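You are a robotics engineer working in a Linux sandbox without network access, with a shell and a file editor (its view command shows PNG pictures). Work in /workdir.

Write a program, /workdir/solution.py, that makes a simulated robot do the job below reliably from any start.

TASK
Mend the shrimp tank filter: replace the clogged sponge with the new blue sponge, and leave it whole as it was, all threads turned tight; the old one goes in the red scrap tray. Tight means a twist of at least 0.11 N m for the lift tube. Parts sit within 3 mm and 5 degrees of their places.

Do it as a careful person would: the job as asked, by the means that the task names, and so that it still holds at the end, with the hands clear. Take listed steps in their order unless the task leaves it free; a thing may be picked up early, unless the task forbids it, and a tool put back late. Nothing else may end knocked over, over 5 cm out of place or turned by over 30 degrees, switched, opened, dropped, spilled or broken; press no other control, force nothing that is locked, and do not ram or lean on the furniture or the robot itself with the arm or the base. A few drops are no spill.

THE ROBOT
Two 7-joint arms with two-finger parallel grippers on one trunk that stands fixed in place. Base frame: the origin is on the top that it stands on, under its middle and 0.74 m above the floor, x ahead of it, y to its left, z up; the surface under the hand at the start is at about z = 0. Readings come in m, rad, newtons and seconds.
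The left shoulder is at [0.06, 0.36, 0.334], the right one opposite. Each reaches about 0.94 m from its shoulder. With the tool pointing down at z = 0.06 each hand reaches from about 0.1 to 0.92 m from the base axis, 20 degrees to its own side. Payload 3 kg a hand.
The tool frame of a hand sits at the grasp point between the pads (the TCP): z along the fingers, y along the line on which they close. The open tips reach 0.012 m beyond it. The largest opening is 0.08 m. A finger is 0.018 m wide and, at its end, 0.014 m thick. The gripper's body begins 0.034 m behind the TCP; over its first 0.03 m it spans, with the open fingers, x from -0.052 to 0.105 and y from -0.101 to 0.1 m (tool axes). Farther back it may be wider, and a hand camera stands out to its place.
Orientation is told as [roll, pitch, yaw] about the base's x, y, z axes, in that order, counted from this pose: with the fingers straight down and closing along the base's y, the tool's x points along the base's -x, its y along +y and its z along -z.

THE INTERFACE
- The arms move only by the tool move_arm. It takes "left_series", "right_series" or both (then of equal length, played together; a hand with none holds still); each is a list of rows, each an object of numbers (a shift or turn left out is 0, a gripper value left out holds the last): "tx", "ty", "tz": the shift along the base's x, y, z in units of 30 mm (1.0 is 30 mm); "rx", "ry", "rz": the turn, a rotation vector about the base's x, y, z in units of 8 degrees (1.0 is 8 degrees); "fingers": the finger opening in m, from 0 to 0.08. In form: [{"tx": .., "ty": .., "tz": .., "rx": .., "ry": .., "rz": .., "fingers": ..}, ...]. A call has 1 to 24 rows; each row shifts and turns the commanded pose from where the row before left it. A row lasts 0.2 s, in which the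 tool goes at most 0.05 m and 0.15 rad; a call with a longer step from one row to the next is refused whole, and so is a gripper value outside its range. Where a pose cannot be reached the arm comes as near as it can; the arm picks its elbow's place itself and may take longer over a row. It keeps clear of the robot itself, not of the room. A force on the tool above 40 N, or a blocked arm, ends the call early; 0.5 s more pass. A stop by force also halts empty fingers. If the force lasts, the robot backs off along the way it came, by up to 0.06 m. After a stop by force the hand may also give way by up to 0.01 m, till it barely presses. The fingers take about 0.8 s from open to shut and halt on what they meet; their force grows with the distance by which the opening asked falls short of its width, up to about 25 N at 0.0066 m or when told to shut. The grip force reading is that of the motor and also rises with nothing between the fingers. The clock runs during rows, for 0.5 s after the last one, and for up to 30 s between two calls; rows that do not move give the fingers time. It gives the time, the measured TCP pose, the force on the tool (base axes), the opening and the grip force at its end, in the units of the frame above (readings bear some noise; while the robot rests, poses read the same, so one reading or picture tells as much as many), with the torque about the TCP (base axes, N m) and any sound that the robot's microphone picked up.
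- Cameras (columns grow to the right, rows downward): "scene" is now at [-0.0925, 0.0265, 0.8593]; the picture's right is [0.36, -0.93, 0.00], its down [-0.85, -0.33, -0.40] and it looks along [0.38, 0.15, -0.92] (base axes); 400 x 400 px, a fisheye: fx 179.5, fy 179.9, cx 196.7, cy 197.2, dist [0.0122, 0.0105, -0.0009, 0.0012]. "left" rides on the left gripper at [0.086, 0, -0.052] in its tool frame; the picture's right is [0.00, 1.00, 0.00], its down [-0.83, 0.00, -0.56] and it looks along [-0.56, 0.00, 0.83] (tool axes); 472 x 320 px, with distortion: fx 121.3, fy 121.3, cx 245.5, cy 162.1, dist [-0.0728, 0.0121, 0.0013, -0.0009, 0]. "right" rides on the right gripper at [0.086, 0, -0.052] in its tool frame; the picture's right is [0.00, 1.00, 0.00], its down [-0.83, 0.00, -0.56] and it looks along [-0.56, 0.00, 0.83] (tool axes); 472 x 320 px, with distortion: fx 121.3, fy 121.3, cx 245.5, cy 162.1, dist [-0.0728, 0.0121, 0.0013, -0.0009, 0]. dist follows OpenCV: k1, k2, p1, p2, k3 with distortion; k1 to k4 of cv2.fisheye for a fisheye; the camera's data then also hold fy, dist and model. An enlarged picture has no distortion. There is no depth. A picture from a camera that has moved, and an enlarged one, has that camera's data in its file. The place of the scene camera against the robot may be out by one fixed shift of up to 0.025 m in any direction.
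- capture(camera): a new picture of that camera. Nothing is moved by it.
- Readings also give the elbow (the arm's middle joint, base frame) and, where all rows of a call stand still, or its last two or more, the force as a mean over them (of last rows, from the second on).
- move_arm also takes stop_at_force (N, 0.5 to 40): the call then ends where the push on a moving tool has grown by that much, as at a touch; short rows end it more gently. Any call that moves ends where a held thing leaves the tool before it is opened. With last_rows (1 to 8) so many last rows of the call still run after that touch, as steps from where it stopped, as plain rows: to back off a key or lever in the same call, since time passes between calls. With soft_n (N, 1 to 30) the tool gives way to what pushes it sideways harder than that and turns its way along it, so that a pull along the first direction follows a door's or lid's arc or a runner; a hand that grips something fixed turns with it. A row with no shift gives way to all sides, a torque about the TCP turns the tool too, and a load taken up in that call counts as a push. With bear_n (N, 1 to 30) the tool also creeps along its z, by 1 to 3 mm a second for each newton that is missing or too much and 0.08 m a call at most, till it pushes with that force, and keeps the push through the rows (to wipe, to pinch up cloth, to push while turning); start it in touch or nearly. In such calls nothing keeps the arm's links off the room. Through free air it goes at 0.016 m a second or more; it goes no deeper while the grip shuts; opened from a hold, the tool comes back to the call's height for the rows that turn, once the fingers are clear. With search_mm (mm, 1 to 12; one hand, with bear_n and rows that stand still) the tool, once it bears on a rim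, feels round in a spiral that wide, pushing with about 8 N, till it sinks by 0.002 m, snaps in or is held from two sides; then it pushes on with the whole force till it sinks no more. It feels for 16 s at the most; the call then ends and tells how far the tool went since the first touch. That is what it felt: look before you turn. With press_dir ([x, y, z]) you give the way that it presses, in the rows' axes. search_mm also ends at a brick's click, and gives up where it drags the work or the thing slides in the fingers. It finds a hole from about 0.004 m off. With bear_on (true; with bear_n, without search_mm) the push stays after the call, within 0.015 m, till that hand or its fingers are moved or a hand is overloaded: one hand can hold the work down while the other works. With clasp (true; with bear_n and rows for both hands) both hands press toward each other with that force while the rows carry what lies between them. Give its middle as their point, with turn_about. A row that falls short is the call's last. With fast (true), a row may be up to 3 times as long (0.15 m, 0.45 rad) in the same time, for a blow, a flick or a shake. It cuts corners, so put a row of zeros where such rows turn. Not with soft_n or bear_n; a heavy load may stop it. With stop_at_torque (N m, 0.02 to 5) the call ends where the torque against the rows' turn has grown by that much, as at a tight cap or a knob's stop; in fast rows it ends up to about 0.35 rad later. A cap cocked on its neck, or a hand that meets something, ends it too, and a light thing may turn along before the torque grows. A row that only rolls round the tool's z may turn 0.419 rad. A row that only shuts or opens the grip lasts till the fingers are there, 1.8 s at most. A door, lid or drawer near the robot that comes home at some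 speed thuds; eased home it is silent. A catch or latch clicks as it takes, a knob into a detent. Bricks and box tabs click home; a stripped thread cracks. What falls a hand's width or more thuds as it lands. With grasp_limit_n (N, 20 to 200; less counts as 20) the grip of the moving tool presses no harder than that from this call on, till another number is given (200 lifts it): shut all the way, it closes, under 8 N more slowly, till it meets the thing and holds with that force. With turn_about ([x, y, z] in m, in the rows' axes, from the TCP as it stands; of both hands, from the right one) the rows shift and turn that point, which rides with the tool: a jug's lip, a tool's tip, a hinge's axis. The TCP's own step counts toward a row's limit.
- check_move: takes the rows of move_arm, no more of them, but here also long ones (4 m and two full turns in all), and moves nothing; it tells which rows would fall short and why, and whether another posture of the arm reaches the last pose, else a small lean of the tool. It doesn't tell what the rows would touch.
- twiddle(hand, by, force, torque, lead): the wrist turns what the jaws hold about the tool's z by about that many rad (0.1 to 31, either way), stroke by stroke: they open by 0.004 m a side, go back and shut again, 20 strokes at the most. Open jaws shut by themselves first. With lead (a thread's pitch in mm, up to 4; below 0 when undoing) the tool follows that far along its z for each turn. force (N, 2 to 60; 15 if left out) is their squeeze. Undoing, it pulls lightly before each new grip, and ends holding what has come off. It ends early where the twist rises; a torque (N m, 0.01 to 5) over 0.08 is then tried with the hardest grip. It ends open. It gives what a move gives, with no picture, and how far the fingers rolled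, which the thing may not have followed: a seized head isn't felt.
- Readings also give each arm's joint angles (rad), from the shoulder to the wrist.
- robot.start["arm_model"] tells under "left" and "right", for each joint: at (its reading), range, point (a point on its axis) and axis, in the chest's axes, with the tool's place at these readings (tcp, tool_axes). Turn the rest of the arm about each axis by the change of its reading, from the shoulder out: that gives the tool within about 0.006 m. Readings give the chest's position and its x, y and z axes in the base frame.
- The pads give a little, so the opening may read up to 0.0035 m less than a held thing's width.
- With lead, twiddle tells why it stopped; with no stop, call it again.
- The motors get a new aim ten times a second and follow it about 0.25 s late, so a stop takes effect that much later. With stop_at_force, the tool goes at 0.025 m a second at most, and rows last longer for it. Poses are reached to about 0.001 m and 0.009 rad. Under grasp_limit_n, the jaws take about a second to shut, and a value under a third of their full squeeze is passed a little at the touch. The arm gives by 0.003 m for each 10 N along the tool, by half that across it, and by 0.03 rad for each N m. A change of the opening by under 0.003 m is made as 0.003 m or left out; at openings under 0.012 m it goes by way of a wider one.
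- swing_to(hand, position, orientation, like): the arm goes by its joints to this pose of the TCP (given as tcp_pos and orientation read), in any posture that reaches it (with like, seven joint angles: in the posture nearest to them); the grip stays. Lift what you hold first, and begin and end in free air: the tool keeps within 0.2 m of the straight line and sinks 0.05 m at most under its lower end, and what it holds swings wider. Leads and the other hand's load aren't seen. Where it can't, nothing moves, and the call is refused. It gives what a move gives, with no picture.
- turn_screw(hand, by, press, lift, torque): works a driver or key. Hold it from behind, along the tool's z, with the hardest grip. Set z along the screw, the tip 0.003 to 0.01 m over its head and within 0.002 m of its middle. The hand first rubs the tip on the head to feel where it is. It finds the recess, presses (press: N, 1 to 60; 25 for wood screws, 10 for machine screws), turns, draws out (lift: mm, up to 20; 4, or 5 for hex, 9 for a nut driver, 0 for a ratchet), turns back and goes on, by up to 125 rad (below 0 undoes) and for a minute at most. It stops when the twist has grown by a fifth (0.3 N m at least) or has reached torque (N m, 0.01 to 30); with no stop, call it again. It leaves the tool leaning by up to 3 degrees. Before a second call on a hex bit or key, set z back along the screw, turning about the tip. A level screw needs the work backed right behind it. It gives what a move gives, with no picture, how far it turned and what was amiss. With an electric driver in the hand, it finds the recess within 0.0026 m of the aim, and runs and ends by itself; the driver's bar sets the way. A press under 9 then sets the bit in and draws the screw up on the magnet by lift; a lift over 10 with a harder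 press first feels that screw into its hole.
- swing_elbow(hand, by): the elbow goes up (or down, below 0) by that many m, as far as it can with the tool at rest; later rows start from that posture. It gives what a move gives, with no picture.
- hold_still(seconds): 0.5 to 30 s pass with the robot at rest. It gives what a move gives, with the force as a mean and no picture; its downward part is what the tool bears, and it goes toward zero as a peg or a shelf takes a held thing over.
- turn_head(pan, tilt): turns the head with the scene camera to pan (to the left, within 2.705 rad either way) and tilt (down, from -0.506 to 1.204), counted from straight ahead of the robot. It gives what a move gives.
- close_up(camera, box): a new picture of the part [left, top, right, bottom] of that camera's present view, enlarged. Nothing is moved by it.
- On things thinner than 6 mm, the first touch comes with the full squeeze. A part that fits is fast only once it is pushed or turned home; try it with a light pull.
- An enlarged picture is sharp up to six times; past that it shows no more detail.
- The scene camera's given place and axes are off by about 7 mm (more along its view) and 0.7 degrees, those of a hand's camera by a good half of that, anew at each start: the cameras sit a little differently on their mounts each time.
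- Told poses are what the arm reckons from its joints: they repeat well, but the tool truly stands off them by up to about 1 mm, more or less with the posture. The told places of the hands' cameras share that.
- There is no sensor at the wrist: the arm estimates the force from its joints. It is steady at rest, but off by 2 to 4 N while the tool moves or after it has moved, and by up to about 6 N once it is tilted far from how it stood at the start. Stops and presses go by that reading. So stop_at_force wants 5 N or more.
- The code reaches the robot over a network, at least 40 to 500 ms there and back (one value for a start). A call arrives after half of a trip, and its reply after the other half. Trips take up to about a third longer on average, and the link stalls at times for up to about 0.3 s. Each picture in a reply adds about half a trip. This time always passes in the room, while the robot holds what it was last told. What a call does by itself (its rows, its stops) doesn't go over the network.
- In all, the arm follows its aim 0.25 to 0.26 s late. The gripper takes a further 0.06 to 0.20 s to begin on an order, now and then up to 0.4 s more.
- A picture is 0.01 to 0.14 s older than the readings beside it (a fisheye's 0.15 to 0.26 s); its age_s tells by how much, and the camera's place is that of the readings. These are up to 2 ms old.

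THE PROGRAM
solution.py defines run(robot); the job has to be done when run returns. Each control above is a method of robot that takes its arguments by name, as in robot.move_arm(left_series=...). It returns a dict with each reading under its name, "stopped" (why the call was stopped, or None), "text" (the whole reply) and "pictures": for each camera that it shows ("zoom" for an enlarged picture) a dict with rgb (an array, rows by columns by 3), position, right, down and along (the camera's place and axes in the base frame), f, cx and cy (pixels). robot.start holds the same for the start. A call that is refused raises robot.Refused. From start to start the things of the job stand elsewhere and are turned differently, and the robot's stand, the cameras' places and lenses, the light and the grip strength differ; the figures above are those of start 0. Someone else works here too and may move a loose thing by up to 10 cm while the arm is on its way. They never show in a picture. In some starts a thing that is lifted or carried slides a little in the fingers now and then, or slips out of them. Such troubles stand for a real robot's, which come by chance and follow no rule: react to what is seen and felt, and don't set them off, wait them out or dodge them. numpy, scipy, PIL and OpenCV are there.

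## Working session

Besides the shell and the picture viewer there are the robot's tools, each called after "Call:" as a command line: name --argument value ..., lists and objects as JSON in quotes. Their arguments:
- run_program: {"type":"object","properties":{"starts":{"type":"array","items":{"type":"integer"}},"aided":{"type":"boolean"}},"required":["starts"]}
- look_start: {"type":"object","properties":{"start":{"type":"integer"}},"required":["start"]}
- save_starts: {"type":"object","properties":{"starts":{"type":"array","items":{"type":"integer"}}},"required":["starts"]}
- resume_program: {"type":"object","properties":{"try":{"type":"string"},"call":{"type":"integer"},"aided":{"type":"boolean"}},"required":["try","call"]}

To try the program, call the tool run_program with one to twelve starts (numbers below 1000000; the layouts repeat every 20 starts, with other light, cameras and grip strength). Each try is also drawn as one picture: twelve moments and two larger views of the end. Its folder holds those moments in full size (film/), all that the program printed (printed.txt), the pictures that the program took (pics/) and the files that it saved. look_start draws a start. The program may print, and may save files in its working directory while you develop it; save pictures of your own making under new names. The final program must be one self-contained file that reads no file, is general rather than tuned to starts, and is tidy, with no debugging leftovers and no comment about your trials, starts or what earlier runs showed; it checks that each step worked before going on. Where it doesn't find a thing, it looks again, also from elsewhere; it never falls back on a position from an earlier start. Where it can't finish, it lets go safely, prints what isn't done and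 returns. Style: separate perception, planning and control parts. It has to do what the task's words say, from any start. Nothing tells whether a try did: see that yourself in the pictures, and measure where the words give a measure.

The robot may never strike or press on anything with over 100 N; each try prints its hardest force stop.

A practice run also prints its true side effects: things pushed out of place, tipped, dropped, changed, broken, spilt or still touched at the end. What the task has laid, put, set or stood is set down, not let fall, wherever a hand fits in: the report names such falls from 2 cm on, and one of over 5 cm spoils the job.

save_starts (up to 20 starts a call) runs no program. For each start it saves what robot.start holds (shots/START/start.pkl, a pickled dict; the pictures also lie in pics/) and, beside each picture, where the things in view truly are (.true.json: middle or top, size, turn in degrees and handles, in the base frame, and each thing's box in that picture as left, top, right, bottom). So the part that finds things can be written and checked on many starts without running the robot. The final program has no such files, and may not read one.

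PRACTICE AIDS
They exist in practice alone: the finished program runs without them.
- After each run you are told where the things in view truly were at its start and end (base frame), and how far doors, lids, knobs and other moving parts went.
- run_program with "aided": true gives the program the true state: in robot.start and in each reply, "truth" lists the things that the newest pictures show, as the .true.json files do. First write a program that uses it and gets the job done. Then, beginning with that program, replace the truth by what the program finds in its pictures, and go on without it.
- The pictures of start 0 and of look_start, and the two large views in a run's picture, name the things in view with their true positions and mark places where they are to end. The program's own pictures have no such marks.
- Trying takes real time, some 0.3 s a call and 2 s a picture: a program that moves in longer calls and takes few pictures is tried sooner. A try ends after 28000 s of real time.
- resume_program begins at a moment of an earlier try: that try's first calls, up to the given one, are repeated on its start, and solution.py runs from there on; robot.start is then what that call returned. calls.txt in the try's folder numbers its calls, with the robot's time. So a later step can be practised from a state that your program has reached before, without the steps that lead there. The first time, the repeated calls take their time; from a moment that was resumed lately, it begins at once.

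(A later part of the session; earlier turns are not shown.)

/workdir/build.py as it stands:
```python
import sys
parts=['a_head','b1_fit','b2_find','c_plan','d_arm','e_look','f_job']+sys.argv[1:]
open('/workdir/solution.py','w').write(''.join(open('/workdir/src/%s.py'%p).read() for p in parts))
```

Call:
run_program --starts '[160,161,163,165,166,168,170,173,174,177]'

```text
start 160: the program ran to its end; ended at 637 s after 550 calls; force stops 0; side effects: none; picture: runs/106_start160/film.png
truly, at the start (base frame, m): sponge filter foot middle [0.201, 0.237, 0.068], turned 25.0 degrees; filter stone basket middle [0.201, 0.237, 0.032], turned 25.0 degrees; blue sponge middle [0.133, 0.1, 0.018], turned 23.0 degrees; white sponge middle [0.201, 0.237, 0.093], turned 25.0 degrees; filter top plate middle [0.201, 0.237, 0.114], turned 25.0 degrees; lift tube middle [0.201, 0.237, 0.157], turned 25.0 degrees; clogged sponge middle [0.201, 0.237, 0.062], turned 25.0 degrees; filter scrap top [0.315, 0.014, 0.004], turned -9.0 degrees; sponge filter leaflet middle [0.329, 0.453, 0.133], turned -43.0 degrees; red scrap tray middle [0.315, 0.014, 0.015], turned -9.0 degrees
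truly, at the end (base frame, m): sponge filter foot middle [0.199, 0.227, 0.068], turned 11.0 degrees; filter stone basket middle [0.199, 0.227, 0.032], turned 12.0 degrees; blue sponge middle [0.198, 0.227, 0.062], turned -54.0 degrees; white sponge middle [0.199, 0.227, 0.093], turned 14.0 degrees; filter top plate middle [0.199, 0.226, 0.114], turned 13.0 degrees; lift tube middle [0.199, 0.227, 0.157], turned 62.0 degrees; clogged sponge middle [0.312, 0.012, 0.022], turned 102.0 degrees; filter scrap top [0.314, 0.013, 0.004], turned -9.0 degrees; red scrap tray middle [0.314, 0.013, 0.015], turned -9.0 degrees; sponge filter leaflet middle [0.329, 0.453, 0.133], turned -43.0 degrees
Setback: something has been moved.
The filter is mended and the clogged sponge is in the scrap tray.

start 161: the program ran to its end; ended at 585 s after 479 calls; force stops 0; side effects: none; picture: runs/106_start161/film.png
truly, at the start (base frame, m): sponge filter foot middle [0.251, 0.137, 0.068], turned -27.0 degrees; filter stone basket middle [0.251, 0.137, 0.032], turned -27.0 degrees; blue sponge middle [0.431, 0.164, 0.018], turned 122.0 degrees; white sponge middle [0.251, 0.137, 0.093], turned -27.0 degrees; filter top plate middle [0.251, 0.137, 0.114], turned -27.0 degrees; lift tube middle [0.251, 0.137, 0.157], turned -27.0 degrees; clogged sponge middle [0.251, 0.137, 0.062], turned -27.0 degrees; filter scrap top [0.411, -0.089, 0.004], turned -163.0 degrees; sponge filter leaflet middle [0.489, 0.331, 0.133], turned -47.0 degrees; red scrap tray middle [0.411, -0.089, 0.015], turned -163.0 degrees
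truly, at the end (base frame, m): sponge filter foot middle [0.251, 0.133, 0.068], turned -29.0 degrees; filter stone basket middle [0.252, 0.134, 0.032], turned -28.0 degrees; blue sponge middle [0.251, 0.134, 0.062], turned -101.0 degrees; white sponge middle [0.251, 0.133, 0.093], turned -32.0 degrees; filter top plate middle [0.252, 0.133, 0.114], turned -37.0 degrees; lift tube middle [0.251, 0.133, 0.157], turned 19.0 degrees; clogged sponge middle [0.406, -0.085, 0.022], turned -21.0 degrees; filter scrap top [0.409, -0.088, 0.004], turned -163.0 degrees; sponge filter leaflet middle [0.489, 0.331, 0.133], turned -47.0 degrees; red scrap tray middle [0.409, -0.088, 0.015], turned -163.0 degrees
The filter is mended and the clogged sponge is in the scrap tray.

start 163: the program ran to its end; ended at 653 s after 500 calls; force stops 0; side effects: none; picture: runs/106_start163/film.png
truly, at the start (base frame, m): sponge filter foot middle [0.347, 0.3, 0.068], turned -76.0 degrees; filter stone basket middle [0.347, 0.3, 0.032], turned -76.0 degrees; blue sponge middle [0.194, 0.241, 0.018], turned -136.0 degrees; white sponge middle [0.347, 0.3, 0.093], turned -76.0 degrees; filter top plate middle [0.347, 0.3, 0.114], turned -76.0 degrees; lift tube middle [0.347, 0.3, 0.157], turned -76.0 degrees; clogged sponge middle [0.347, 0.3, 0.062], turned -76.0 degrees; filter scrap top [0.364, 0.056, 0.004], turned 11.0 degrees; sponge filter leaflet middle [0.441, 0.497, 0.133], turned -45.0 degrees; red scrap tray middle [0.364, 0.056, 0.015], turned 11.0 degrees
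truly, at the end (base frame, m): sponge filter foot middle [0.345, 0.296, 0.068], turned -79.0 degrees; filter stone basket middle [0.345, 0.296, 0.032], turned -79.0 degrees; blue sponge middle [0.345, 0.295, 0.062], turned -121.0 degrees; white sponge middle [0.345, 0.295, 0.093], turned -121.0 degrees; filter top plate middle [0.345, 0.295, 0.114], turned -76.0 degrees; lift tube middle [0.345, 0.296, 0.157], turned -27.0 degrees; clogged sponge middle [0.364, 0.059, 0.022], turned -75.0 degrees; filter scrap top [0.364, 0.056, 0.004], turned 11.0 degrees; red scrap tray middle [0.364, 0.056, 0.015], turned 11.0 degrees
The filter is mended and the clogged sponge is in the scrap tray.

start 165: the program ran to its end; ended at 577 s after 513 calls; force stops 0; side effects: none; picture: runs/106_start165/film.png
truly, at the start (base frame, m): sponge filter foot middle [0.2, 0.238, 0.068], turned -34.0 degrees; filter stone basket middle [0.2, 0.238, 0.032], turned -34.0 degrees; blue sponge middle [0.178, 0.043, 0.018], turned -34.0 degrees; white sponge middle [0.2, 0.238, 0.093], turned -34.0 degrees; filter top plate middle [0.2, 0.238, 0.114], turned -34.0 degrees; lift tube middle [0.2, 0.238, 0.157], turned -34.0 degrees; clogged sponge middle [0.2, 0.238, 0.062], turned -34.0 degrees; filter scrap top [0.44, -0.03, 0.004], turned -46.0 degrees; sponge filter leaflet middle [0.34, 0.402, 0.133], turned -36.0 degrees; red scrap tray middle [0.44, -0.03, 0.015], turned -46.0 degrees
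truly, at the end (base frame, m): sponge filter foot middle [0.194, 0.235, 0.068], turned -33.0 degrees; filter stone basket middle [0.194, 0.235, 0.032], turned -33.0 degrees; blue sponge middle [0.194, 0.236, 0.062], turned -10.0 degrees; white sponge middle [0.193, 0.235, 0.093], turned -37.0 degrees; filter top plate middle [0.193, 0.235, 0.114], turned -41.0 degrees; lift tube middle [0.194, 0.235, 0.157], turned -5.0 degrees; clogged sponge middle [0.434, -0.028, 0.022], turned 3.0 degrees; filter scrap top [0.439, -0.03, 0.004], turned -46.0 degrees; red scrap tray middle [0.439, -0.03, 0.015], turned -46.0 degrees; sponge filter leaflet middle [0.34, 0.402, 0.133], turned -36.0 degrees
The filter is mended and the clogged sponge is in the scrap tray.

start 166: the program ran to its end; ended at 627 s after 549 calls; force stops 0; side effects: none; picture: runs/106_start166/film.png
truly, at the start (base frame, m): sponge filter foot middle [0.17, 0.21, 0.068], turned 22.0 degrees; filter stone basket middle [0.17, 0.21, 0.032], turned 22.0 degrees; blue sponge middle [0.266, 0.066, 0.018], turned 84.0 degrees; white sponge middle [0.17, 0.21, 0.093], turned 22.0 degrees; filter top plate middle [0.17, 0.21, 0.114], turned 22.0 degrees; lift tube middle [0.17, 0.21, 0.157], turned 22.0 degrees; clogged sponge middle [0.17, 0.21, 0.062], turned 22.0 degrees; filter scrap top [0.41, -0.043, 0.004], turned -46.0 degrees; red scrap tray middle [0.41, -0.043, 0.015], turned -46.0 degrees; sponge filter leaflet middle [0.262, 0.446, 0.133], turned -56.0 degrees
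truly, at the end (base frame, m): sponge filter foot middle [0.17, 0.203, 0.068], turned 20.0 degrees; filter stone basket middle [0.17, 0.203, 0.032], turned 20.0 degrees; blue sponge middle [0.171, 0.204, 0.062], turned 94.0 degrees; white sponge middle [0.17, 0.203, 0.093], turned 26.0 degrees; filter top plate middle [0.17, 0.204, 0.114], turned 69.0 degrees; lift tube middle [0.17, 0.203, 0.157], turned 67.0 degrees; clogged sponge middle [0.407, -0.038, 0.022], turned -32.0 degrees; filter scrap top [0.41, -0.043, 0.004], turned -46.0 degrees; red scrap tray middle [0.41, -0.043, 0.015], turned -46.0 degrees; sponge filter leaflet middle [0.262, 0.446, 0.133], turned -56.0 degrees
The filter is mended and the clogged sponge is in the scrap tray.

start 168: the program ran to its end; ended at 604 s after 485 calls; force stops 0; side effects: none; picture: runs/106_start168/film.png
truly, at the start (base frame, m): sponge filter foot middle [0.219, 0.206, 0.068], turned 11.0 degrees; filter stone basket middle [0.219, 0.206, 0.032], turned 11.0 degrees; blue sponge middle [0.467, 0.112, 0.018], turned -144.0 degrees; white sponge middle [0.219, 0.206, 0.093], turned 11.0 degrees; filter top plate middle [0.219, 0.206, 0.114], turned 11.0 degrees; lift tube middle [0.219, 0.206, 0.157], turned 11.0 degrees; clogged sponge middle [0.219, 0.206, 0.062], turned 11.0 degrees; filter scrap top [0.616, 0.135, 0.004], turned -40.0 degrees; sponge filter leaflet middle [0.405, 0.493, 0.133], turned -50.0 degrees; red scrap tray middle [0.616, 0.135, 0.015], turned -40.0 degrees
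truly, at the end (base frame, m): sponge filter foot middle [0.214, 0.205, 0.068], turned 14.0 degrees; filter stone basket middle [0.214, 0.205, 0.032], turned 14.0 degrees; blue sponge middle [0.214, 0.205, 0.062], turned -89.0 degrees; white sponge middle [0.214, 0.205, 0.093], turned 24.0 degrees; filter top plate middle [0.215, 0.204, 0.114], turned 16.0 degrees; lift tube middle [0.214, 0.205, 0.157], turned 35.0 degrees; clogged sponge middle [0.614, 0.138, 0.022], turned -34.0 degrees; filter scrap top [0.616, 0.136, 0.004], turned -40.0 degrees; red scrap tray middle [0.616, 0.136, 0.015], turned -40.0 degrees
The filter is mended and the clogged sponge is in the scrap tray.

start 170: the program ran to its end; ended at 552 s after 480 calls; force stops 0; side effects: none; picture: runs/106_start170/film.png
truly, at the start (base frame, m): sponge filter foot middle [0.291, 0.142, 0.068], turned -5.0 degrees; filter stone basket middle [0.291, 0.142, 0.032], turned -5.0 degrees; blue sponge middle [0.441, 0.052, 0.018], turned 44.0 degrees; white sponge middle [0.291, 0.142, 0.093], turned -5.0 degrees; filter top plate middle [0.291, 0.142, 0.114], turned -5.0 degrees; lift tube middle [0.291, 0.142, 0.157], turned -5.0 degrees; clogged sponge middle [0.291, 0.142, 0.062], turned -5.0 degrees; filter scrap top [0.422, -0.125, 0.004], turned -73.0 degrees; sponge filter leaflet middle [0.409, 0.404, 0.133], turned -55.0 degrees; red scrap tray middle [0.422, -0.125, 0.015], turned -73.0 degrees
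truly, at the end (base frame, m): sponge filter foot middle [0.285, 0.139, 0.068], turned 1.0 degrees; filter stone basket middle [0.285, 0.14, 0.032], turned 0.0 degrees; blue sponge middle [0.285, 0.14, 0.062], turned -5.0 degrees; white sponge middle [0.285, 0.14, 0.093], turned -5.0 degrees; filter top plate middle [0.286, 0.14, 0.114], turned 21.0 degrees; lift tube middle [0.285, 0.139, 0.157], turned 52.0 degrees; clogged sponge middle [0.42, -0.123, 0.022], turned 17.0 degrees; filter scrap top [0.422, -0.125, 0.004], turned -73.0 degrees; sponge filter leaflet middle [0.409, 0.404, 0.133], turned -55.0 degrees; red scrap tray middle [0.422, -0.125, 0.015], turned -73.0 degrees
Setback: the hand met something on its way down.
The filter is mended and the clogged sponge is in the scrap tray.

start 173: the program ran to its end; ended at 542 s after 477 calls; force stops 0; side effects: none; picture: runs/106_start173/film.png
truly, at the start (base frame, m): sponge filter foot middle [0.125, 0.144, 0.068], turned -25.0 degrees; filter stone basket middle [0.125, 0.144, 0.032], turned -25.0 degrees; blue sponge middle [0.179, -0.027, 0.018], turned -87.0 degrees; white sponge middle [0.125, 0.144, 0.093], turned -25.0 degrees; filter top plate middle [0.125, 0.144, 0.114], turned -25.0 degrees; lift tube middle [0.125, 0.144, 0.157], turned -25.0 degrees; clogged sponge middle [0.125, 0.144, 0.062], turned -25.0 degrees; filter scrap top [0.41, 0.026, 0.004], turned 141.0 degrees; sponge filter leaflet middle [0.404, 0.312, 0.133], turned -46.0 degrees; red scrap tray middle [0.41, 0.026, 0.015], turned 141.0 degrees
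truly, at the end (base frame, m): sponge filter foot middle [0.125, 0.141, 0.068], turned -21.0 degrees; filter stone basket middle [0.125, 0.141, 0.032], turned -21.0 degrees; blue sponge middle [0.124, 0.142, 0.062], turned -148.0 degrees; white sponge middle [0.124, 0.141, 0.093], turned -13.0 degrees; filter top plate middle [0.124, 0.141, 0.114], turned -22.0 degrees; lift tube middle [0.125, 0.141, 0.157], turned 19.0 degrees; clogged sponge middle [0.406, 0.028, 0.022], turned 26.0 degrees; filter scrap top [0.41, 0.026, 0.004], turned 141.0 degrees; sponge filter leaflet middle [0.404, 0.312, 0.133], turned -46.0 degrees; red scrap tray middle [0.41, 0.026, 0.015], turned 141.0 degrees
The filter is mended and the clogged sponge is in the scrap tray.

start 174: the program ran to its end; ended at 641 s after 537 calls; force stops 0; side effects: none; picture: runs/106_start174/film.png
truly, at the start (base frame, m): sponge filter foot middle [0.145, 0.167, 0.068], turned -63.0 degrees; filter stone basket middle [0.145, 0.167, 0.032], turned -63.0 degrees; blue sponge middle [0.398, 0.133, 0.018], turned -95.0 degrees; white sponge middle [0.145, 0.167, 0.093], turned -63.0 degrees; filter top plate middle [0.145, 0.167, 0.114], turned -63.0 degrees; lift tube middle [0.145, 0.167, 0.157], turned -63.0 degrees; clogged sponge middle [0.145, 0.167, 0.062], turned -63.0 degrees; filter scrap top [0.438, -0.059, 0.004], turned -48.0 degrees; sponge filter leaflet middle [0.434, 0.411, 0.133], turned -44.0 degrees; red scrap tray middle [0.438, -0.059, 0.015], turned -48.0 degrees; water test box middle [0.177, 0.757, 0.05], turned -50.0 degrees
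truly, at the end (base frame, m): sponge filter foot middle [0.148, 0.16, 0.068], turned -65.0 degrees; filter stone basket middle [0.148, 0.16, 0.032], turned -65.0 degrees; blue sponge middle [0.148, 0.16, 0.062], turned -86.0 degrees; white sponge middle [0.148, 0.16, 0.093], turned -63.0 degrees; filter top plate middle [0.149, 0.16, 0.114], turned -64.0 degrees; lift tube middle [0.148, 0.16, 0.157], turned -44.0 degrees; clogged sponge middle [0.434, -0.059, 0.022], turned -47.0 degrees; filter scrap top [0.436, -0.059, 0.004], turned -48.0 degrees; red scrap tray middle [0.436, -0.059, 0.015], turned -48.0 degrees; sponge filter leaflet middle [0.434, 0.411, 0.133], turned -44.0 degrees
Setback: the clogged sponge has slipped from the hand.
Setback: the lift tube has slipped from the hand.
The filter is mended and the clogged sponge is in the scrap tray.

start 177: the program ran to its end; ended at 695 s after 519 calls; force stops 0; side effects: none; picture: runs/106_start177/film.png
truly, at the start (base frame, m): sponge filter foot middle [0.272, 0.189, 0.068], turned 13.0 degrees; filter stone basket middle [0.272, 0.189, 0.032], turned 13.0 degrees; blue sponge middle [0.327, -0.006, 0.018], turned 128.0 degrees; white sponge middle [0.272, 0.189, 0.093], turned 13.0 degrees; filter top plate middle [0.272, 0.189, 0.114], turned 13.0 degrees; lift tube middle [0.272, 0.189, 0.157], turned 13.0 degrees; clogged sponge middle [0.272, 0.189, 0.062], turned 13.0 degrees; filter scrap top [0.541, 0.192, 0.004], turned 40.0 degrees; sponge filter leaflet middle [0.393, 0.463, 0.133], turned -44.0 degrees; red scrap tray middle [0.541, 0.192, 0.015], turned 40.0 degrees
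truly, at the end (base frame, m): sponge filter foot middle [0.269, 0.192, 0.068], turned 12.0 degrees; filter stone basket middle [0.269, 0.191, 0.032], turned 13.0 degrees; blue sponge middle [0.269, 0.192, 0.062], turned 172.0 degrees; white sponge middle [0.269, 0.192, 0.093], turned 16.0 degrees; filter top plate middle [0.269, 0.192, 0.114], turned 14.0 degrees; lift tube middle [0.269, 0.192, 0.157], turned 61.0 degrees; clogged sponge middle [0.539, 0.194, 0.022], turned -24.0 degrees; filter scrap top [0.541, 0.194, 0.004], turned 40.0 degrees; red scrap tray middle [0.541, 0.194, 0.015], turned 40.0 degrees; sponge filter leaflet middle [0.393, 0.463, 0.133], turned -44.0 degrees
Setback: the clogged sponge has slipped from the hand.
The filter is mended and the clogged sponge is in the scrap tray.
```

Call:
run_program --starts '[182,184,187,189,191,192,195,196,198,199]'

```text
start 182: the program ran to its end; ended at 643 s after 480 calls; force stops 0; side effects: none; picture: runs/107_start182/film.png
truly, at the start (base frame, m): sponge filter foot middle [0.234, 0.142, 0.068], turned -55.0 degrees; filter stone basket middle [0.234, 0.142, 0.032], turned -55.0 degrees; blue sponge middle [0.373, 0.008, 0.018], turned 37.0 degrees; white sponge middle [0.234, 0.142, 0.093], turned -55.0 degrees; filter top plate middle [0.234, 0.142, 0.114], turned -55.0 degrees; lift tube middle [0.234, 0.142, 0.157], turned -55.0 degrees; clogged sponge middle [0.234, 0.142, 0.062], turned -55.0 degrees; filter scrap top [0.517, -0.101, 0.004], turned -53.0 degrees; sponge filter leaflet middle [0.458, 0.272, 0.133], turned -38.0 degrees; red scrap tray middle [0.517, -0.101, 0.015], turned -53.0 degrees
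truly, at the end (base frame, m): sponge filter foot middle [0.231, 0.137, 0.068], turned -52.0 degrees; filter stone basket middle [0.231, 0.137, 0.032], turned -52.0 degrees; blue sponge middle [0.231, 0.137, 0.062], turned -93.0 degrees; white sponge middle [0.231, 0.137, 0.093], turned -48.0 degrees; filter top plate middle [0.231, 0.136, 0.114], turned -43.0 degrees; lift tube middle [0.231, 0.137, 0.157], turned -3.0 degrees; clogged sponge middle [0.512, -0.1, 0.022], turned -11.0 degrees; filter scrap top [0.516, -0.101, 0.004], turned -53.0 degrees; sponge filter leaflet middle [0.458, 0.272, 0.133], turned -38.0 degrees; red scrap tray middle [0.516, -0.101, 0.015], turned -53.0 degrees
The filter is mended and the clogged sponge is in the scrap tray.

start 184: the program ran to its end; ended at 699 s after 550 calls; force stops 0; side effects: none; picture: runs/107_start184/film.png
truly, at the start (base frame, m): sponge filter foot middle [0.293, 0.216, 0.068], turned -38.0 degrees; filter stone basket middle [0.293, 0.216, 0.032], turned -38.0 degrees; blue sponge middle [0.533, 0.074, 0.018], turned -41.0 degrees; white sponge middle [0.293, 0.216, 0.093], turned -38.0 degrees; filter top plate middle [0.293, 0.216, 0.114], turned -38.0 degrees; lift tube middle [0.293, 0.216, 0.157], turned -38.0 degrees; clogged sponge middle [0.293, 0.216, 0.062], turned -38.0 degrees; filter scrap top [0.6, -0.061, 0.004], turned -61.0 degrees; sponge filter leaflet middle [0.52, 0.353, 0.133], turned -42.0 degrees; red scrap tray middle [0.6, -0.061, 0.015], turned -61.0 degrees; water test box middle [0.248, 0.757, 0.05], turned -50.0 degrees
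truly, at the end (base frame, m): sponge filter foot middle [0.293, 0.212, 0.068], turned -40.0 degrees; filter stone basket middle [0.293, 0.213, 0.032], turned -37.0 degrees; blue sponge middle [0.293, 0.212, 0.062], turned 128.0 degrees; white sponge middle [0.293, 0.212, 0.093], turned -33.0 degrees; filter top plate middle [0.292, 0.213, 0.114], turned 11.0 degrees; lift tube middle [0.293, 0.212, 0.157], turned 11.0 degrees; clogged sponge middle [0.595, -0.061, 0.022], turned 10.0 degrees; filter scrap top [0.598, -0.061, 0.004], turned -61.0 degrees; sponge filter leaflet middle [0.52, 0.353, 0.133], turned -42.0 degrees; red scrap tray middle [0.598, -0.061, 0.015], turned -61.0 degrees
Setback: the white sponge has slipped from the hand.
Setback: the fingers have missed the top plate.
The filter is mended and the clogged sponge is in the scrap tray.

start 187: the program ran to its end; ended at 639 s after 449 calls; force stops 0; side effects: none; picture: runs/107_start187/film.png
truly, at the start (base frame, m): sponge filter foot middle [0.303, 0.168, 0.068], turned -113.0 degrees; filter stone basket middle [0.303, 0.168, 0.032], turned -113.0 degrees; blue sponge middle [0.252, -0.001, 0.018], turned -67.0 degrees; white sponge middle [0.303, 0.168, 0.093], turned -113.0 degrees; filter top plate middle [0.303, 0.168, 0.114], turned -113.0 degrees; lift tube middle [0.303, 0.168, 0.157], turned -113.0 degrees; clogged sponge middle [0.303, 0.168, 0.062], turned -113.0 degrees; filter scrap top [0.522, -0.07, 0.004], turned -39.0 degrees; sponge filter leaflet middle [0.416, 0.407, 0.133], turned -30.0 degrees; red scrap tray middle [0.522, -0.07, 0.015], turned -39.0 degrees
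truly, at the end (base frame, m): sponge filter foot middle [0.297, 0.169, 0.068], turned -113.0 degrees; filter stone basket middle [0.297, 0.169, 0.032], turned -113.0 degrees; blue sponge middle [0.297, 0.17, 0.062], turned -34.0 degrees; white sponge middle [0.297, 0.17, 0.093], turned -124.0 degrees; filter top plate middle [0.297, 0.17, 0.114], turned -82.0 degrees; lift tube middle [0.297, 0.169, 0.157], turned -57.0 degrees; clogged sponge middle [0.522, -0.067, 0.022], turned -163.0 degrees; filter scrap top [0.523, -0.068, 0.004], turned -39.0 degrees; sponge filter leaflet middle [0.416, 0.407, 0.133], turned -30.0 degrees; red scrap tray middle [0.523, -0.068, 0.015], turned -39.0 degrees
Setback: the top plate has slipped from the hand.
The filter is mended and the clogged sponge is in the scrap tray.

start 189: the program ran to its end; ended at 646 s after 485 calls; force stops 0; side effects: none; picture: runs/107_start189/film.png
truly, at the start (base frame, m): sponge filter foot middle [0.262, 0.288, 0.068], turned -70.0 degrees; filter stone basket middle [0.262, 0.288, 0.032], turned -70.0 degrees; blue sponge middle [0.344, 0.126, 0.018], turned 167.0 degrees; white sponge middle [0.262, 0.288, 0.093], turned -70.0 degrees; filter top plate middle [0.262, 0.288, 0.114], turned -70.0 degrees; lift tube middle [0.262, 0.288, 0.157], turned -70.0 degrees; clogged sponge middle [0.262, 0.288, 0.062], turned -70.0 degrees; filter scrap top [0.374, -0.089, 0.004], turned 54.0 degrees; sponge filter leaflet middle [0.437, 0.411, 0.133], turned -50.0 degrees; red scrap tray middle [0.374, -0.089, 0.015], turned 54.0 degrees
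truly, at the end (base frame, m): sponge filter foot middle [0.255, 0.283, 0.068], turned -82.0 degrees; filter stone basket middle [0.255, 0.283, 0.032], turned -82.0 degrees; blue sponge middle [0.255, 0.283, 0.062], turned 166.0 degrees; white sponge middle [0.255, 0.283, 0.093], turned -82.0 degrees; filter top plate middle [0.255, 0.282, 0.114], turned -80.0 degrees; lift tube middle [0.255, 0.283, 0.157], turned -31.0 degrees; clogged sponge middle [0.369, -0.084, 0.022], turned -103.0 degrees; filter scrap top [0.374, -0.087, 0.004], turned 54.0 degrees; sponge filter leaflet middle [0.437, 0.411, 0.133], turned -50.0 degrees; red scrap tray middle [0.374, -0.087, 0.015], turned 54.0 degrees
The filter is mended and the clogged sponge is in the scrap tray.

start 191: the program ran to its end; ended at 576 s after 487 calls; force stops 0; side effects: none; picture: runs/107_start191/film.png
truly, at the start (base frame, m): sponge filter foot middle [0.251, 0.334, 0.068], turned -82.0 degrees; filter stone basket middle [0.251, 0.334, 0.032], turned -82.0 degrees; blue sponge middle [0.413, 0.115, 0.018], turned -44.0 degrees; white sponge middle [0.251, 0.334, 0.093], turned -82.0 degrees; filter top plate middle [0.251, 0.334, 0.114], turned -82.0 degrees; lift tube middle [0.251, 0.334, 0.157], turned -82.0 degrees; clogged sponge middle [0.251, 0.334, 0.062], turned -82.0 degrees; filter scrap top [0.392, -0.063, 0.004], turned 8.0 degrees; sponge filter leaflet middle [0.466, 0.429, 0.133], turned -49.0 degrees; red scrap tray middle [0.392, -0.063, 0.015], turned 8.0 degrees
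truly, at the end (base frame, m): sponge filter foot middle [0.247, 0.329, 0.068], turned -84.0 degrees; filter stone basket middle [0.247, 0.329, 0.032], turned -84.0 degrees; blue sponge middle [0.247, 0.33, 0.062], turned -95.0 degrees; white sponge middle [0.247, 0.329, 0.093], turned -95.0 degrees; filter top plate middle [0.247, 0.328, 0.114], turned -86.0 degrees; lift tube middle [0.247, 0.329, 0.157], turned -67.0 degrees; clogged sponge middle [0.387, -0.059, 0.022], turned -93.0 degrees; filter scrap top [0.389, -0.062, 0.004], turned 9.0 degrees; red scrap tray middle [0.389, -0.062, 0.015], turned 9.0 degrees; sponge filter leaflet middle [0.466, 0.429, 0.133], turned -49.0 degrees
The filter is mended and the clogged sponge is in the scrap tray.

start 192: the program ran to its end; ended at 727 s after 491 calls; force stops 0; side effects: none; picture: runs/107_start192/film.png
truly, at the start (base frame, m): sponge filter foot middle [0.339, 0.285, 0.068], turned -52.0 degrees; filter stone basket middle [0.339, 0.285, 0.032], turned -52.0 degrees; blue sponge middle [0.33, 0.056, 0.018], turned -66.0 degrees; white sponge middle [0.339, 0.285, 0.093], turned -52.0 degrees; filter top plate middle [0.339, 0.285, 0.114], turned -52.0 degrees; lift tube middle [0.339, 0.285, 0.157], turned -52.0 degrees; clogged sponge middle [0.339, 0.285, 0.062], turned -52.0 degrees; filter scrap top [0.556, 0.073, 0.004], turned -36.0 degrees; sponge filter leaflet middle [0.526, 0.391, 0.133], turned -46.0 degrees; red scrap tray middle [0.556, 0.073, 0.015], turned -36.0 degrees
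truly, at the end (base frame, m): sponge filter foot middle [0.335, 0.285, 0.068], turned -40.0 degrees; filter stone basket middle [0.335, 0.285, 0.032], turned -43.0 degrees; blue sponge middle [0.335, 0.286, 0.062], turned -100.0 degrees; white sponge middle [0.335, 0.286, 0.093], turned -52.0 degrees; filter top plate middle [0.336, 0.285, 0.114], turned -31.0 degrees; lift tube middle [0.335, 0.285, 0.157], turned -29.0 degrees; clogged sponge middle [0.553, 0.076, 0.022], turned -100.0 degrees; filter scrap top [0.556, 0.073, 0.004], turned -36.0 degrees; red scrap tray middle [0.556, 0.073, 0.015], turned -36.0 degrees; sponge filter leaflet middle [0.526, 0.391, 0.133], turned -46.0 degrees
The filter is mended and the clogged sponge is in the scrap tray.

start 195: the program ran to its end; ended at 650 s after 530 calls; force stops 0; side effects: none; picture: runs/107_start195/film.png
truly, at the start (base frame, m): sponge filter foot middle [0.371, 0.3, 0.068], turned -90.0 degrees; filter stone basket middle [0.371, 0.3, 0.032], turned -90.0 degrees; blue sponge middle [0.233, 0.159, 0.018], turned 28.0 degrees; white sponge middle [0.371, 0.3, 0.093], turned -90.0 degrees; filter top plate middle [0.371, 0.3, 0.114], turned -90.0 degrees; lift tube middle [0.371, 0.3, 0.157], turned -90.0 degrees; clogged sponge middle [0.371, 0.3, 0.062], turned -90.0 degrees; filter scrap top [0.516, 0.166, 0.004], turned -26.0 degrees; red scrap tray middle [0.516, 0.166, 0.015], turned -26.0 degrees; sponge filter leaflet middle [0.475, 0.505, 0.133], turned -46.0 degrees
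truly, at the end (base frame, m): sponge filter foot middle [0.369, 0.293, 0.068], turned -97.0 degrees; filter stone basket middle [0.369, 0.293, 0.032], turned -99.0 degrees; blue sponge middle [0.369, 0.293, 0.062], turned -110.0 degrees; white sponge middle [0.369, 0.293, 0.093], turned -104.0 degrees; filter top plate middle [0.37, 0.293, 0.114], turned -108.0 degrees; lift tube middle [0.369, 0.293, 0.157], turned -48.0 degrees; clogged sponge middle [0.513, 0.17, 0.022], turned -114.0 degrees; filter scrap top [0.516, 0.166, 0.004], turned -26.0 degrees; red scrap tray middle [0.516, 0.166, 0.015], turned -26.0 degrees
Setback: the clogged sponge clings to the stem.
The filter is mended and the clogged sponge is in the scrap tray.

start 196: the program ran to its end; ended at 694 s after 682 calls; force stops 0; side effects: none; picture: runs/107_start196/film.png
truly, at the start (base frame, m): sponge filter foot middle [0.196, 0.266, 0.068], turned -75.0 degrees; filter stone basket middle [0.196, 0.266, 0.032], turned -75.0 degrees; blue sponge middle [0.258, 0.12, 0.018], turned 140.0 degrees; white sponge middle [0.196, 0.266, 0.093], turned -75.0 degrees; filter top plate middle [0.196, 0.266, 0.114], turned -75.0 degrees; lift tube middle [0.196, 0.266, 0.157], turned -75.0 degrees; clogged sponge middle [0.196, 0.266, 0.062], turned -75.0 degrees; filter scrap top [0.435, 0.015, 0.004], turned -28.0 degrees; sponge filter leaflet middle [0.371, 0.442, 0.133], turned -50.0 degrees; red scrap tray middle [0.435, 0.015, 0.015], turned -28.0 degrees
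truly, at the end (base frame, m): sponge filter foot middle [0.191, 0.257, 0.068], turned -73.0 degrees; filter stone basket middle [0.191, 0.256, 0.032], turned -73.0 degrees; blue sponge middle [0.191, 0.256, 0.062], turned 140.0 degrees; white sponge middle [0.192, 0.256, 0.093], turned -64.0 degrees; filter top plate middle [0.191, 0.256, 0.114], turned -162.0 degrees; lift tube middle [0.191, 0.257, 0.157], turned -26.0 degrees; clogged sponge middle [0.433, 0.017, 0.022], turned -129.0 degrees; filter scrap top [0.435, 0.015, 0.004], turned -28.0 degrees; red scrap tray middle [0.435, 0.015, 0.015], turned -28.0 degrees; sponge filter leaflet middle [0.371, 0.442, 0.133], turned -50.0 degrees
The filter is mended and the clogged sponge is in the scrap tray.

start 198: the program ran to its end; ended at 600 s after 467 calls; force stops 0; side effects: none; picture: runs/107_start198/film.png
truly, at the start (base frame, m): sponge filter foot middle [0.228, 0.222, 0.068], turned -20.0 degrees; filter stone basket middle [0.228, 0.222, 0.032], turned -20.0 degrees; blue sponge middle [0.419, 0.076, 0.018], turned 13.0 degrees; white sponge middle [0.228, 0.222, 0.093], turned -20.0 degrees; filter top plate middle [0.228, 0.222, 0.114], turned -20.0 degrees; lift tube middle [0.228, 0.222, 0.157], turned -20.0 degrees; clogged sponge middle [0.228, 0.222, 0.062], turned -20.0 degrees; filter scrap top [0.452, -0.106, 0.004], turned -30.0 degrees; sponge filter leaflet middle [0.476, 0.36, 0.133], turned -41.0 degrees; red scrap tray middle [0.452, -0.106, 0.015], turned -30.0 degrees
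truly, at the end (base frame, m): sponge filter foot middle [0.226, 0.222, 0.068], turned -19.0 degrees; filter stone basket middle [0.226, 0.222, 0.032], turned -19.0 degrees; blue sponge middle [0.226, 0.222, 0.062], turned -26.0 degrees; white sponge middle [0.225, 0.222, 0.093], turned -24.0 degrees; filter top plate middle [0.225, 0.222, 0.114], turned -20.0 degrees; lift tube middle [0.226, 0.222, 0.157], turned 34.0 degrees; clogged sponge middle [0.448, -0.104, 0.022], turned -65.0 degrees; filter scrap top [0.452, -0.105, 0.004], turned -30.0 degrees; sponge filter leaflet middle [0.476, 0.36, 0.133], turned -41.0 degrees; red scrap tray middle [0.452, -0.105, 0.015], turned -30.0 degrees
The filter is mended and the clogged sponge is in the scrap tray.

start 199: the program ran to its end; ended at 547 s after 468 calls; force stops 0; side effects: none; picture: runs/107_start199/film.png
truly, at the start (base frame, m): sponge filter foot middle [0.199, 0.239, 0.068], turned -56.0 degrees; filter stone basket middle [0.199, 0.239, 0.032], turned -56.0 degrees; blue sponge middle [0.273, 0.007, 0.018], turned 40.0 degrees; white sponge middle [0.199, 0.239, 0.093], turned -56.0 degrees; filter top plate middle [0.199, 0.239, 0.114], turned -56.0 degrees; lift tube middle [0.199, 0.239, 0.157], turned -56.0 degrees; clogged sponge middle [0.199, 0.239, 0.062], turned -56.0 degrees; filter scrap top [0.467, 0.011, 0.004], turned 38.0 degrees; sponge filter leaflet middle [0.36, 0.368, 0.133], turned -46.0 degrees; red scrap tray middle [0.467, 0.011, 0.015], turned 38.0 degrees
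truly, at the end (base frame, m): sponge filter foot middle [0.197, 0.23, 0.068], turned -52.0 degrees; filter stone basket middle [0.197, 0.23, 0.032], turned -52.0 degrees; blue sponge middle [0.197, 0.23, 0.062], turned 27.0 degrees; white sponge middle [0.197, 0.23, 0.093], turned -41.0 degrees; filter top plate middle [0.198, 0.23, 0.114], turned -57.0 degrees; lift tube middle [0.197, 0.23, 0.157], turned -24.0 degrees; clogged sponge middle [0.462, 0.014, 0.022], turned -112.0 degrees; filter scrap top [0.467, 0.013, 0.004], turned 38.0 degrees; sponge filter leaflet middle [0.36, 0.368, 0.133], turned -46.0 degrees; red scrap tray middle [0.467, 0.013, 0.015], turned 38.0 degrees
The filter is mended and the clogged sponge is in the scrap tray.
```

```bash
cd /workdir; python3 build.py x_rig x_test x_check && python3 -c "import solution"
```

```text
(no output)
```

Call:
resume_program --try "107_start191" --call 485 --aided true

```text
start 191: the program ran to its end; ended at 598 s after 17 calls; force stops 0; side effects: filter tube is still touched; picture: runs/108_start191/film.png
truly, at the start (base frame, m): sponge filter foot middle [0.251, 0.334, 0.068], turned -82.0 degrees; filter stone basket middle [0.251, 0.334, 0.032], turned -82.0 degrees; blue sponge middle [0.413, 0.115, 0.018], turned -44.0 degrees; white sponge middle [0.251, 0.334, 0.093], turned -82.0 degrees; filter top plate middle [0.251, 0.334, 0.114], turned -82.0 degrees; lift tube middle [0.251, 0.334, 0.157], turned -82.0 degrees; clogged sponge middle [0.251, 0.334, 0.062], turned -82.0 degrees; filter scrap top [0.392, -0.063, 0.004], turned 8.0 degrees; sponge filter leaflet middle [0.466, 0.429, 0.133], turned -49.0 degrees; red scrap tray middle [0.392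, -0.063, 0.015], turned 8.0 degrees
truly, at the end (base frame, m): sponge filter foot middle [0.247, 0.329, 0.068], turned -93.0 degrees; filter stone basket middle [0.247, 0.329, 0.032], turned -93.0 degrees; blue sponge middle [0.247, 0.33, 0.062], turned -104.0 degrees; white sponge middle [0.246, 0.329, 0.092], turned -104.0 degrees; filter top plate middle [0.246, 0.329, 0.113], turned -95.0 degrees; lift tube middle [0.247, 0.329, 0.156], turned -78.0 degrees; clogged sponge middle [0.387, -0.059, 0.022], turned -93.0 degrees; filter scrap top [0.389, -0.062, 0.004], turned 9.0 degrees; sponge filter leaflet middle [0.466, 0.429, 0.133], turned -49.0 degrees; red scrap tray middle [0.389, -0.062, 0.015], turned 9.0 degrees
TEST grip 38 phase 17 | free -10: foot -9 thread -1 | pressed -20: foot +0 thread -1 | pressed -20: foot +0 thread +0
```

Call:
resume_program --try "107_start192" --call 489 --aided true

```text
start 192: the program ran to its end; ended at 754 s after 17 calls; force stops 0; side effects: filter tube is still touched; picture: runs/109_start192/film.png
truly, at the start (base frame, m): sponge filter foot middle [0.339, 0.285, 0.068], turned -52.0 degrees; filter stone basket middle [0.339, 0.285, 0.032], turned -52.0 degrees; blue sponge middle [0.33, 0.056, 0.018], turned -66.0 degrees; white sponge middle [0.339, 0.285, 0.093], turned -52.0 degrees; filter top plate middle [0.339, 0.285, 0.114], turned -52.0 degrees; lift tube middle [0.339, 0.285, 0.157], turned -52.0 degrees; clogged sponge middle [0.339, 0.285, 0.062], turned -52.0 degrees; filter scrap top [0.556, 0.073, 0.004], turned -36.0 degrees; sponge filter leaflet middle [0.526, 0.391, 0.133], turned -46.0 degrees; red scrap tray middle [0.556, 0.073, 0.015], turned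 -36.0 degrees
truly, at the end (base frame, m): sponge filter foot middle [0.335, 0.285, 0.068], turned -51.0 degrees; filter stone basket middle [0.334, 0.285, 0.032], turned -53.0 degrees; blue sponge middle [0.335, 0.286, 0.062], turned -110.0 degrees; white sponge middle [0.334, 0.285, 0.092], turned -62.0 degrees; filter top plate middle [0.335, 0.285, 0.113], turned -40.0 degrees; lift tube middle [0.335, 0.285, 0.156], turned -41.0 degrees; clogged sponge middle [0.553, 0.076, 0.022], turned -100.0 degrees; filter scrap top [0.556, 0.073, 0.004], turned -36.0 degrees; sponge filter leaflet middle [0.526, 0.391, 0.133], turned -46.0 degrees; red scrap tray middle [0.556, 0.073, 0.015], turned -36.0 degrees
TEST grip 40 phase 12 | free -10: foot -9 thread -1 | pressed -20: foot -1 thread -1 | pressed -20: foot +0 thread +0
```

Call:
resume_program --try "107_start199" --call 466 --aided true

```text
start 199: the program ran to its end; ended at 568 s after 17 calls; force stops 0; side effects: filter tube is still touched; picture: runs/110_start199/film.png
truly, at the start (base frame, m): sponge filter foot middle [0.199, 0.239, 0.068], turned -56.0 degrees; filter stone basket middle [0.199, 0.239, 0.032], turned -56.0 degrees; blue sponge middle [0.273, 0.007, 0.018], turned 40.0 degrees; white sponge middle [0.199, 0.239, 0.093], turned -56.0 degrees; filter top plate middle [0.199, 0.239, 0.114], turned -56.0 degrees; lift tube middle [0.199, 0.239, 0.157], turned -56.0 degrees; clogged sponge middle [0.199, 0.239, 0.062], turned -56.0 degrees; filter scrap top [0.467, 0.011, 0.004], turned 38.0 degrees; sponge filter leaflet middle [0.36, 0.368, 0.133], turned -46.0 degrees; red scrap tray middle [0.467, 0.011, 0.015], turned 38.0 degrees
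truly, at the end (base frame, m): sponge filter foot middle [0.197, 0.231, 0.068], turned -65.0 degrees; filter stone basket middle [0.196, 0.23, 0.032], turned -65.0 degrees; blue sponge middle [0.196, 0.23, 0.062], turned 14.0 degrees; white sponge middle [0.197, 0.23, 0.092], turned -53.0 degrees; filter top plate middle [0.198, 0.231, 0.113], turned -70.0 degrees; lift tube middle [0.197, 0.231, 0.156], turned -37.0 degrees; clogged sponge middle [0.462, 0.014, 0.022], turned -112.0 degrees; filter scrap top [0.467, 0.013, 0.004], turned 38.0 degrees; sponge filter leaflet middle [0.36, 0.368, 0.133], turned -46.0 degrees; red scrap tray middle [0.467, 0.013, 0.015], turned 38.0 degrees
TEST grip 29 phase 29 | free -10: foot -10 thread +0 | pressed -20: foot +0 thread -1 | pressed -20: foot -2 thread +0
```

Call:
resume_program --try "107_start182" --call 478 --aided true

```text
start 182: the program ran to its end; ended at 667 s after 17 calls; force stops 0; side effects: filter tube is still touched; picture: runs/111_start182/film.png
truly, at the start (base frame, m): sponge filter foot middle [0.234, 0.142, 0.068], turned -55.0 degrees; filter stone basket middle [0.234, 0.142, 0.032], turned -55.0 degrees; blue sponge middle [0.373, 0.008, 0.018], turned 37.0 degrees; white sponge middle [0.234, 0.142, 0.093], turned -55.0 degrees; filter top plate middle [0.234, 0.142, 0.114], turned -55.0 degrees; lift tube middle [0.234, 0.142, 0.157], turned -55.0 degrees; clogged sponge middle [0.234, 0.142, 0.062], turned -55.0 degrees; filter scrap top [0.517, -0.101, 0.004], turned -53.0 degrees; sponge filter leaflet middle [0.458, 0.272, 0.133], turned -38.0 degrees; red scrap tray middle [0.517, -0.101, 0.015], turned -53.0 degrees
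truly, at the end (base frame, m): sponge filter foot middle [0.23, 0.136, 0.068], turned -62.0 degrees; filter stone basket middle [0.23, 0.136, 0.032], turned -62.0 degrees; blue sponge middle [0.23, 0.136, 0.062], turned -103.0 degrees; white sponge middle [0.23, 0.136, 0.093], turned -58.0 degrees; filter top plate middle [0.23, 0.135, 0.113], turned -53.0 degrees; lift tube middle [0.23, 0.136, 0.156], turned -14.0 degrees; clogged sponge middle [0.512, -0.1, 0.022], turned -11.0 degrees; filter scrap top [0.516, -0.101, 0.004], turned -53.0 degrees; sponge filter leaflet middle [0.458, 0.272, 0.133], turned -38.0 degrees; red scrap tray middle [0.516, -0.101, 0.015], turned -53.0 degrees
TEST grip 30 phase 49 | free -10: foot -10 thread +0 | pressed -20: foot +0 thread -1 | pressed -20: foot +0 thread +0
```

Call:
resume_program --try "107_start184" --call 548 --aided true

```text
start 184: the program ran to its end; ended at 723 s after 17 calls; force stops 0; side effects: filter tube is still touched; picture: runs/112_start184/film.png
truly, at the start (base frame, m): sponge filter foot middle [0.293, 0.216, 0.068], turned -38.0 degrees; filter stone basket middle [0.293, 0.216, 0.032], turned -38.0 degrees; blue sponge middle [0.533, 0.074, 0.018], turned -41.0 degrees; white sponge middle [0.293, 0.216, 0.093], turned -38.0 degrees; filter top plate middle [0.293, 0.216, 0.114], turned -38.0 degrees; lift tube middle [0.293, 0.216, 0.157], turned -38.0 degrees; clogged sponge middle [0.293, 0.216, 0.062], turned -38.0 degrees; filter scrap top [0.6, -0.061, 0.004], turned -61.0 degrees; sponge filter leaflet middle [0.52, 0.353, 0.133], turned -42.0 degrees; red scrap tray middle [0.6, -0.061, 0.015], turned -61.0 degrees; water test box middle [0.248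, 0.757, 0.05], turned -50.0 degrees
truly, at the end (base frame, m): sponge filter foot middle [0.293, 0.212, 0.068], turned -50.0 degrees; filter stone basket middle [0.293, 0.212, 0.032], turned -48.0 degrees; blue sponge middle [0.293, 0.212, 0.062], turned 117.0 degrees; white sponge middle [0.293, 0.211, 0.093], turned -43.0 degrees; filter top plate middle [0.293, 0.212, 0.113], turned 0.0 degrees; lift tube middle [0.293, 0.212, 0.156], turned 0.0 degrees; clogged sponge middle [0.595, -0.061, 0.022], turned 10.0 degrees; filter scrap top [0.598, -0.061, 0.004], turned -61.0 degrees; sponge filter leaflet middle [0.52, 0.353, 0.133], turned -42.0 degrees; red scrap tray middle [0.598, -0.061, 0.015], turned -61.0 degrees
TEST grip 24 phase 51 | free -10: foot -10 thread +0 | pressed -20: foot +0 thread -1 | pressed -20: foot +0 thread +0
```

Call:
resume_program --try "107_start187" --call 447 --aided true

```text
start 187: the program ran to its end; ended at 665 s after 17 calls; force stops 0; side effects: filter tube is still touched; picture: runs/113_start187/film.png
truly, at the start (base frame, m): sponge filter foot middle [0.303, 0.168, 0.068], turned -113.0 degrees; filter stone basket middle [0.303, 0.168, 0.032], turned -113.0 degrees; blue sponge middle [0.252, -0.001, 0.018], turned -67.0 degrees; white sponge middle [0.303, 0.168, 0.093], turned -113.0 degrees; filter top plate middle [0.303, 0.168, 0.114], turned -113.0 degrees; lift tube middle [0.303, 0.168, 0.157], turned -113.0 degrees; clogged sponge middle [0.303, 0.168, 0.062], turned -113.0 degrees; filter scrap top [0.522, -0.07, 0.004], turned -39.0 degrees; sponge filter leaflet middle [0.416, 0.407, 0.133], turned -30.0 degrees; red scrap tray middle [0.522, -0.07, 0.015], turned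 -39.0 degrees
truly, at the end (base frame, m): sponge filter foot middle [0.297, 0.169, 0.068], turned -123.0 degrees; filter stone basket middle [0.297, 0.169, 0.032], turned -123.0 degrees; blue sponge middle [0.297, 0.17, 0.062], turned -44.0 degrees; white sponge middle [0.297, 0.17, 0.093], turned -134.0 degrees; filter top plate middle [0.297, 0.169, 0.113], turned -92.0 degrees; lift tube middle [0.297, 0.169, 0.156], turned -67.0 degrees; clogged sponge middle [0.522, -0.067, 0.022], turned -163.0 degrees; filter scrap top [0.523, -0.068, 0.004], turned -39.0 degrees; sponge filter leaflet middle [0.416, 0.407, 0.133], turned -30.0 degrees; red scrap tray middle [0.523, -0.068, 0.015], turned -39.0 degrees
TEST grip 31 phase 56 | free -10: foot -9 thread +0 | pressed -20: foot +0 thread -1 | pressed -20: foot -1 thread +1
```

Call:
resume_program --try "107_start189" --call 483 --aided true

```text
start 189: the program ran to its end; ended at 670 s after 17 calls; force stops 0; side effects: filter tube is still touched; picture: runs/114_start189/film.png
truly, at the start (base frame, m): sponge filter foot middle [0.262, 0.288, 0.068], turned -70.0 degrees; filter stone basket middle [0.262, 0.288, 0.032], turned -70.0 degrees; blue sponge middle [0.344, 0.126, 0.018], turned 167.0 degrees; white sponge middle [0.262, 0.288, 0.093], turned -70.0 degrees; filter top plate middle [0.262, 0.288, 0.114], turned -70.0 degrees; lift tube middle [0.262, 0.288, 0.157], turned -70.0 degrees; clogged sponge middle [0.262, 0.288, 0.062], turned -70.0 degrees; filter scrap top [0.374, -0.089, 0.004], turned 54.0 degrees; sponge filter leaflet middle [0.437, 0.411, 0.133], turned -50.0 degrees; red scrap tray middle [0.374, -0.089, 0.015], turned 54.0 degrees
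truly, at the end (base frame, m): sponge filter foot middle [0.255, 0.283, 0.068], turned -90.0 degrees; filter stone basket middle [0.255, 0.283, 0.032], turned -90.0 degrees; blue sponge middle [0.254, 0.283, 0.062], turned 158.0 degrees; white sponge middle [0.255, 0.283, 0.093], turned -90.0 degrees; filter top plate middle [0.254, 0.282, 0.113], turned -89.0 degrees; lift tube middle [0.255, 0.283, 0.156], turned -41.0 degrees; clogged sponge middle [0.369, -0.084, 0.022], turned -103.0 degrees; filter scrap top [0.374, -0.087, 0.004], turned 54.0 degrees; sponge filter leaflet middle [0.437, 0.411, 0.133], turned -50.0 degrees; red scrap tray middle [0.374, -0.087, 0.015], turned 54.0 degrees
TEST grip 20 phase 51 | free -10: foot -8 thread -1 | pressed -20: foot +0 thread +0 | pressed -20: foot +0 thread -1
```

Call:
resume_program --try "107_start195" --call 528 --aided true

```text
start 195: the program ran to its end; ended at 673 s after 17 calls; force stops 0; side effects: filter tube is still touched; picture: runs/115_start195/film.png
truly, at the start (base frame, m): sponge filter foot middle [0.371, 0.3, 0.068], turned -90.0 degrees; filter stone basket middle [0.371, 0.3, 0.032], turned -90.0 degrees; blue sponge middle [0.233, 0.159, 0.018], turned 28.0 degrees; white sponge middle [0.371, 0.3, 0.093], turned -90.0 degrees; filter top plate middle [0.371, 0.3, 0.114], turned -90.0 degrees; lift tube middle [0.371, 0.3, 0.157], turned -90.0 degrees; clogged sponge middle [0.371, 0.3, 0.062], turned -90.0 degrees; filter scrap top [0.516, 0.166, 0.004], turned -26.0 degrees; red scrap tray middle [0.516, 0.166, 0.015], turned -26.0 degrees; sponge filter leaflet middle [0.475, 0.505, 0.133], turned -46.0 degrees
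truly, at the end (base frame, m): sponge filter foot middle [0.368, 0.292, 0.068], turned -107.0 degrees; filter stone basket middle [0.368, 0.292, 0.032], turned -109.0 degrees; blue sponge middle [0.368, 0.292, 0.062], turned -119.0 degrees; white sponge middle [0.368, 0.292, 0.093], turned -114.0 degrees; filter top plate middle [0.369, 0.292, 0.113], turned -118.0 degrees; lift tube middle [0.368, 0.292, 0.156], turned -61.0 degrees; clogged sponge middle [0.513, 0.17, 0.022], turned -114.0 degrees; filter scrap top [0.516, 0.166, 0.004], turned -26.0 degrees; sponge filter leaflet middle [0.475, 0.505, 0.133], turned -46.0 degrees; red scrap tray middle [0.516, 0.166, 0.015], turned -26.0 degrees
TEST grip 20 phase 49 | free -10: foot -9 thread -1 | pressed -20: foot +0 thread -2 | pressed -20: foot -1 thread +0
```

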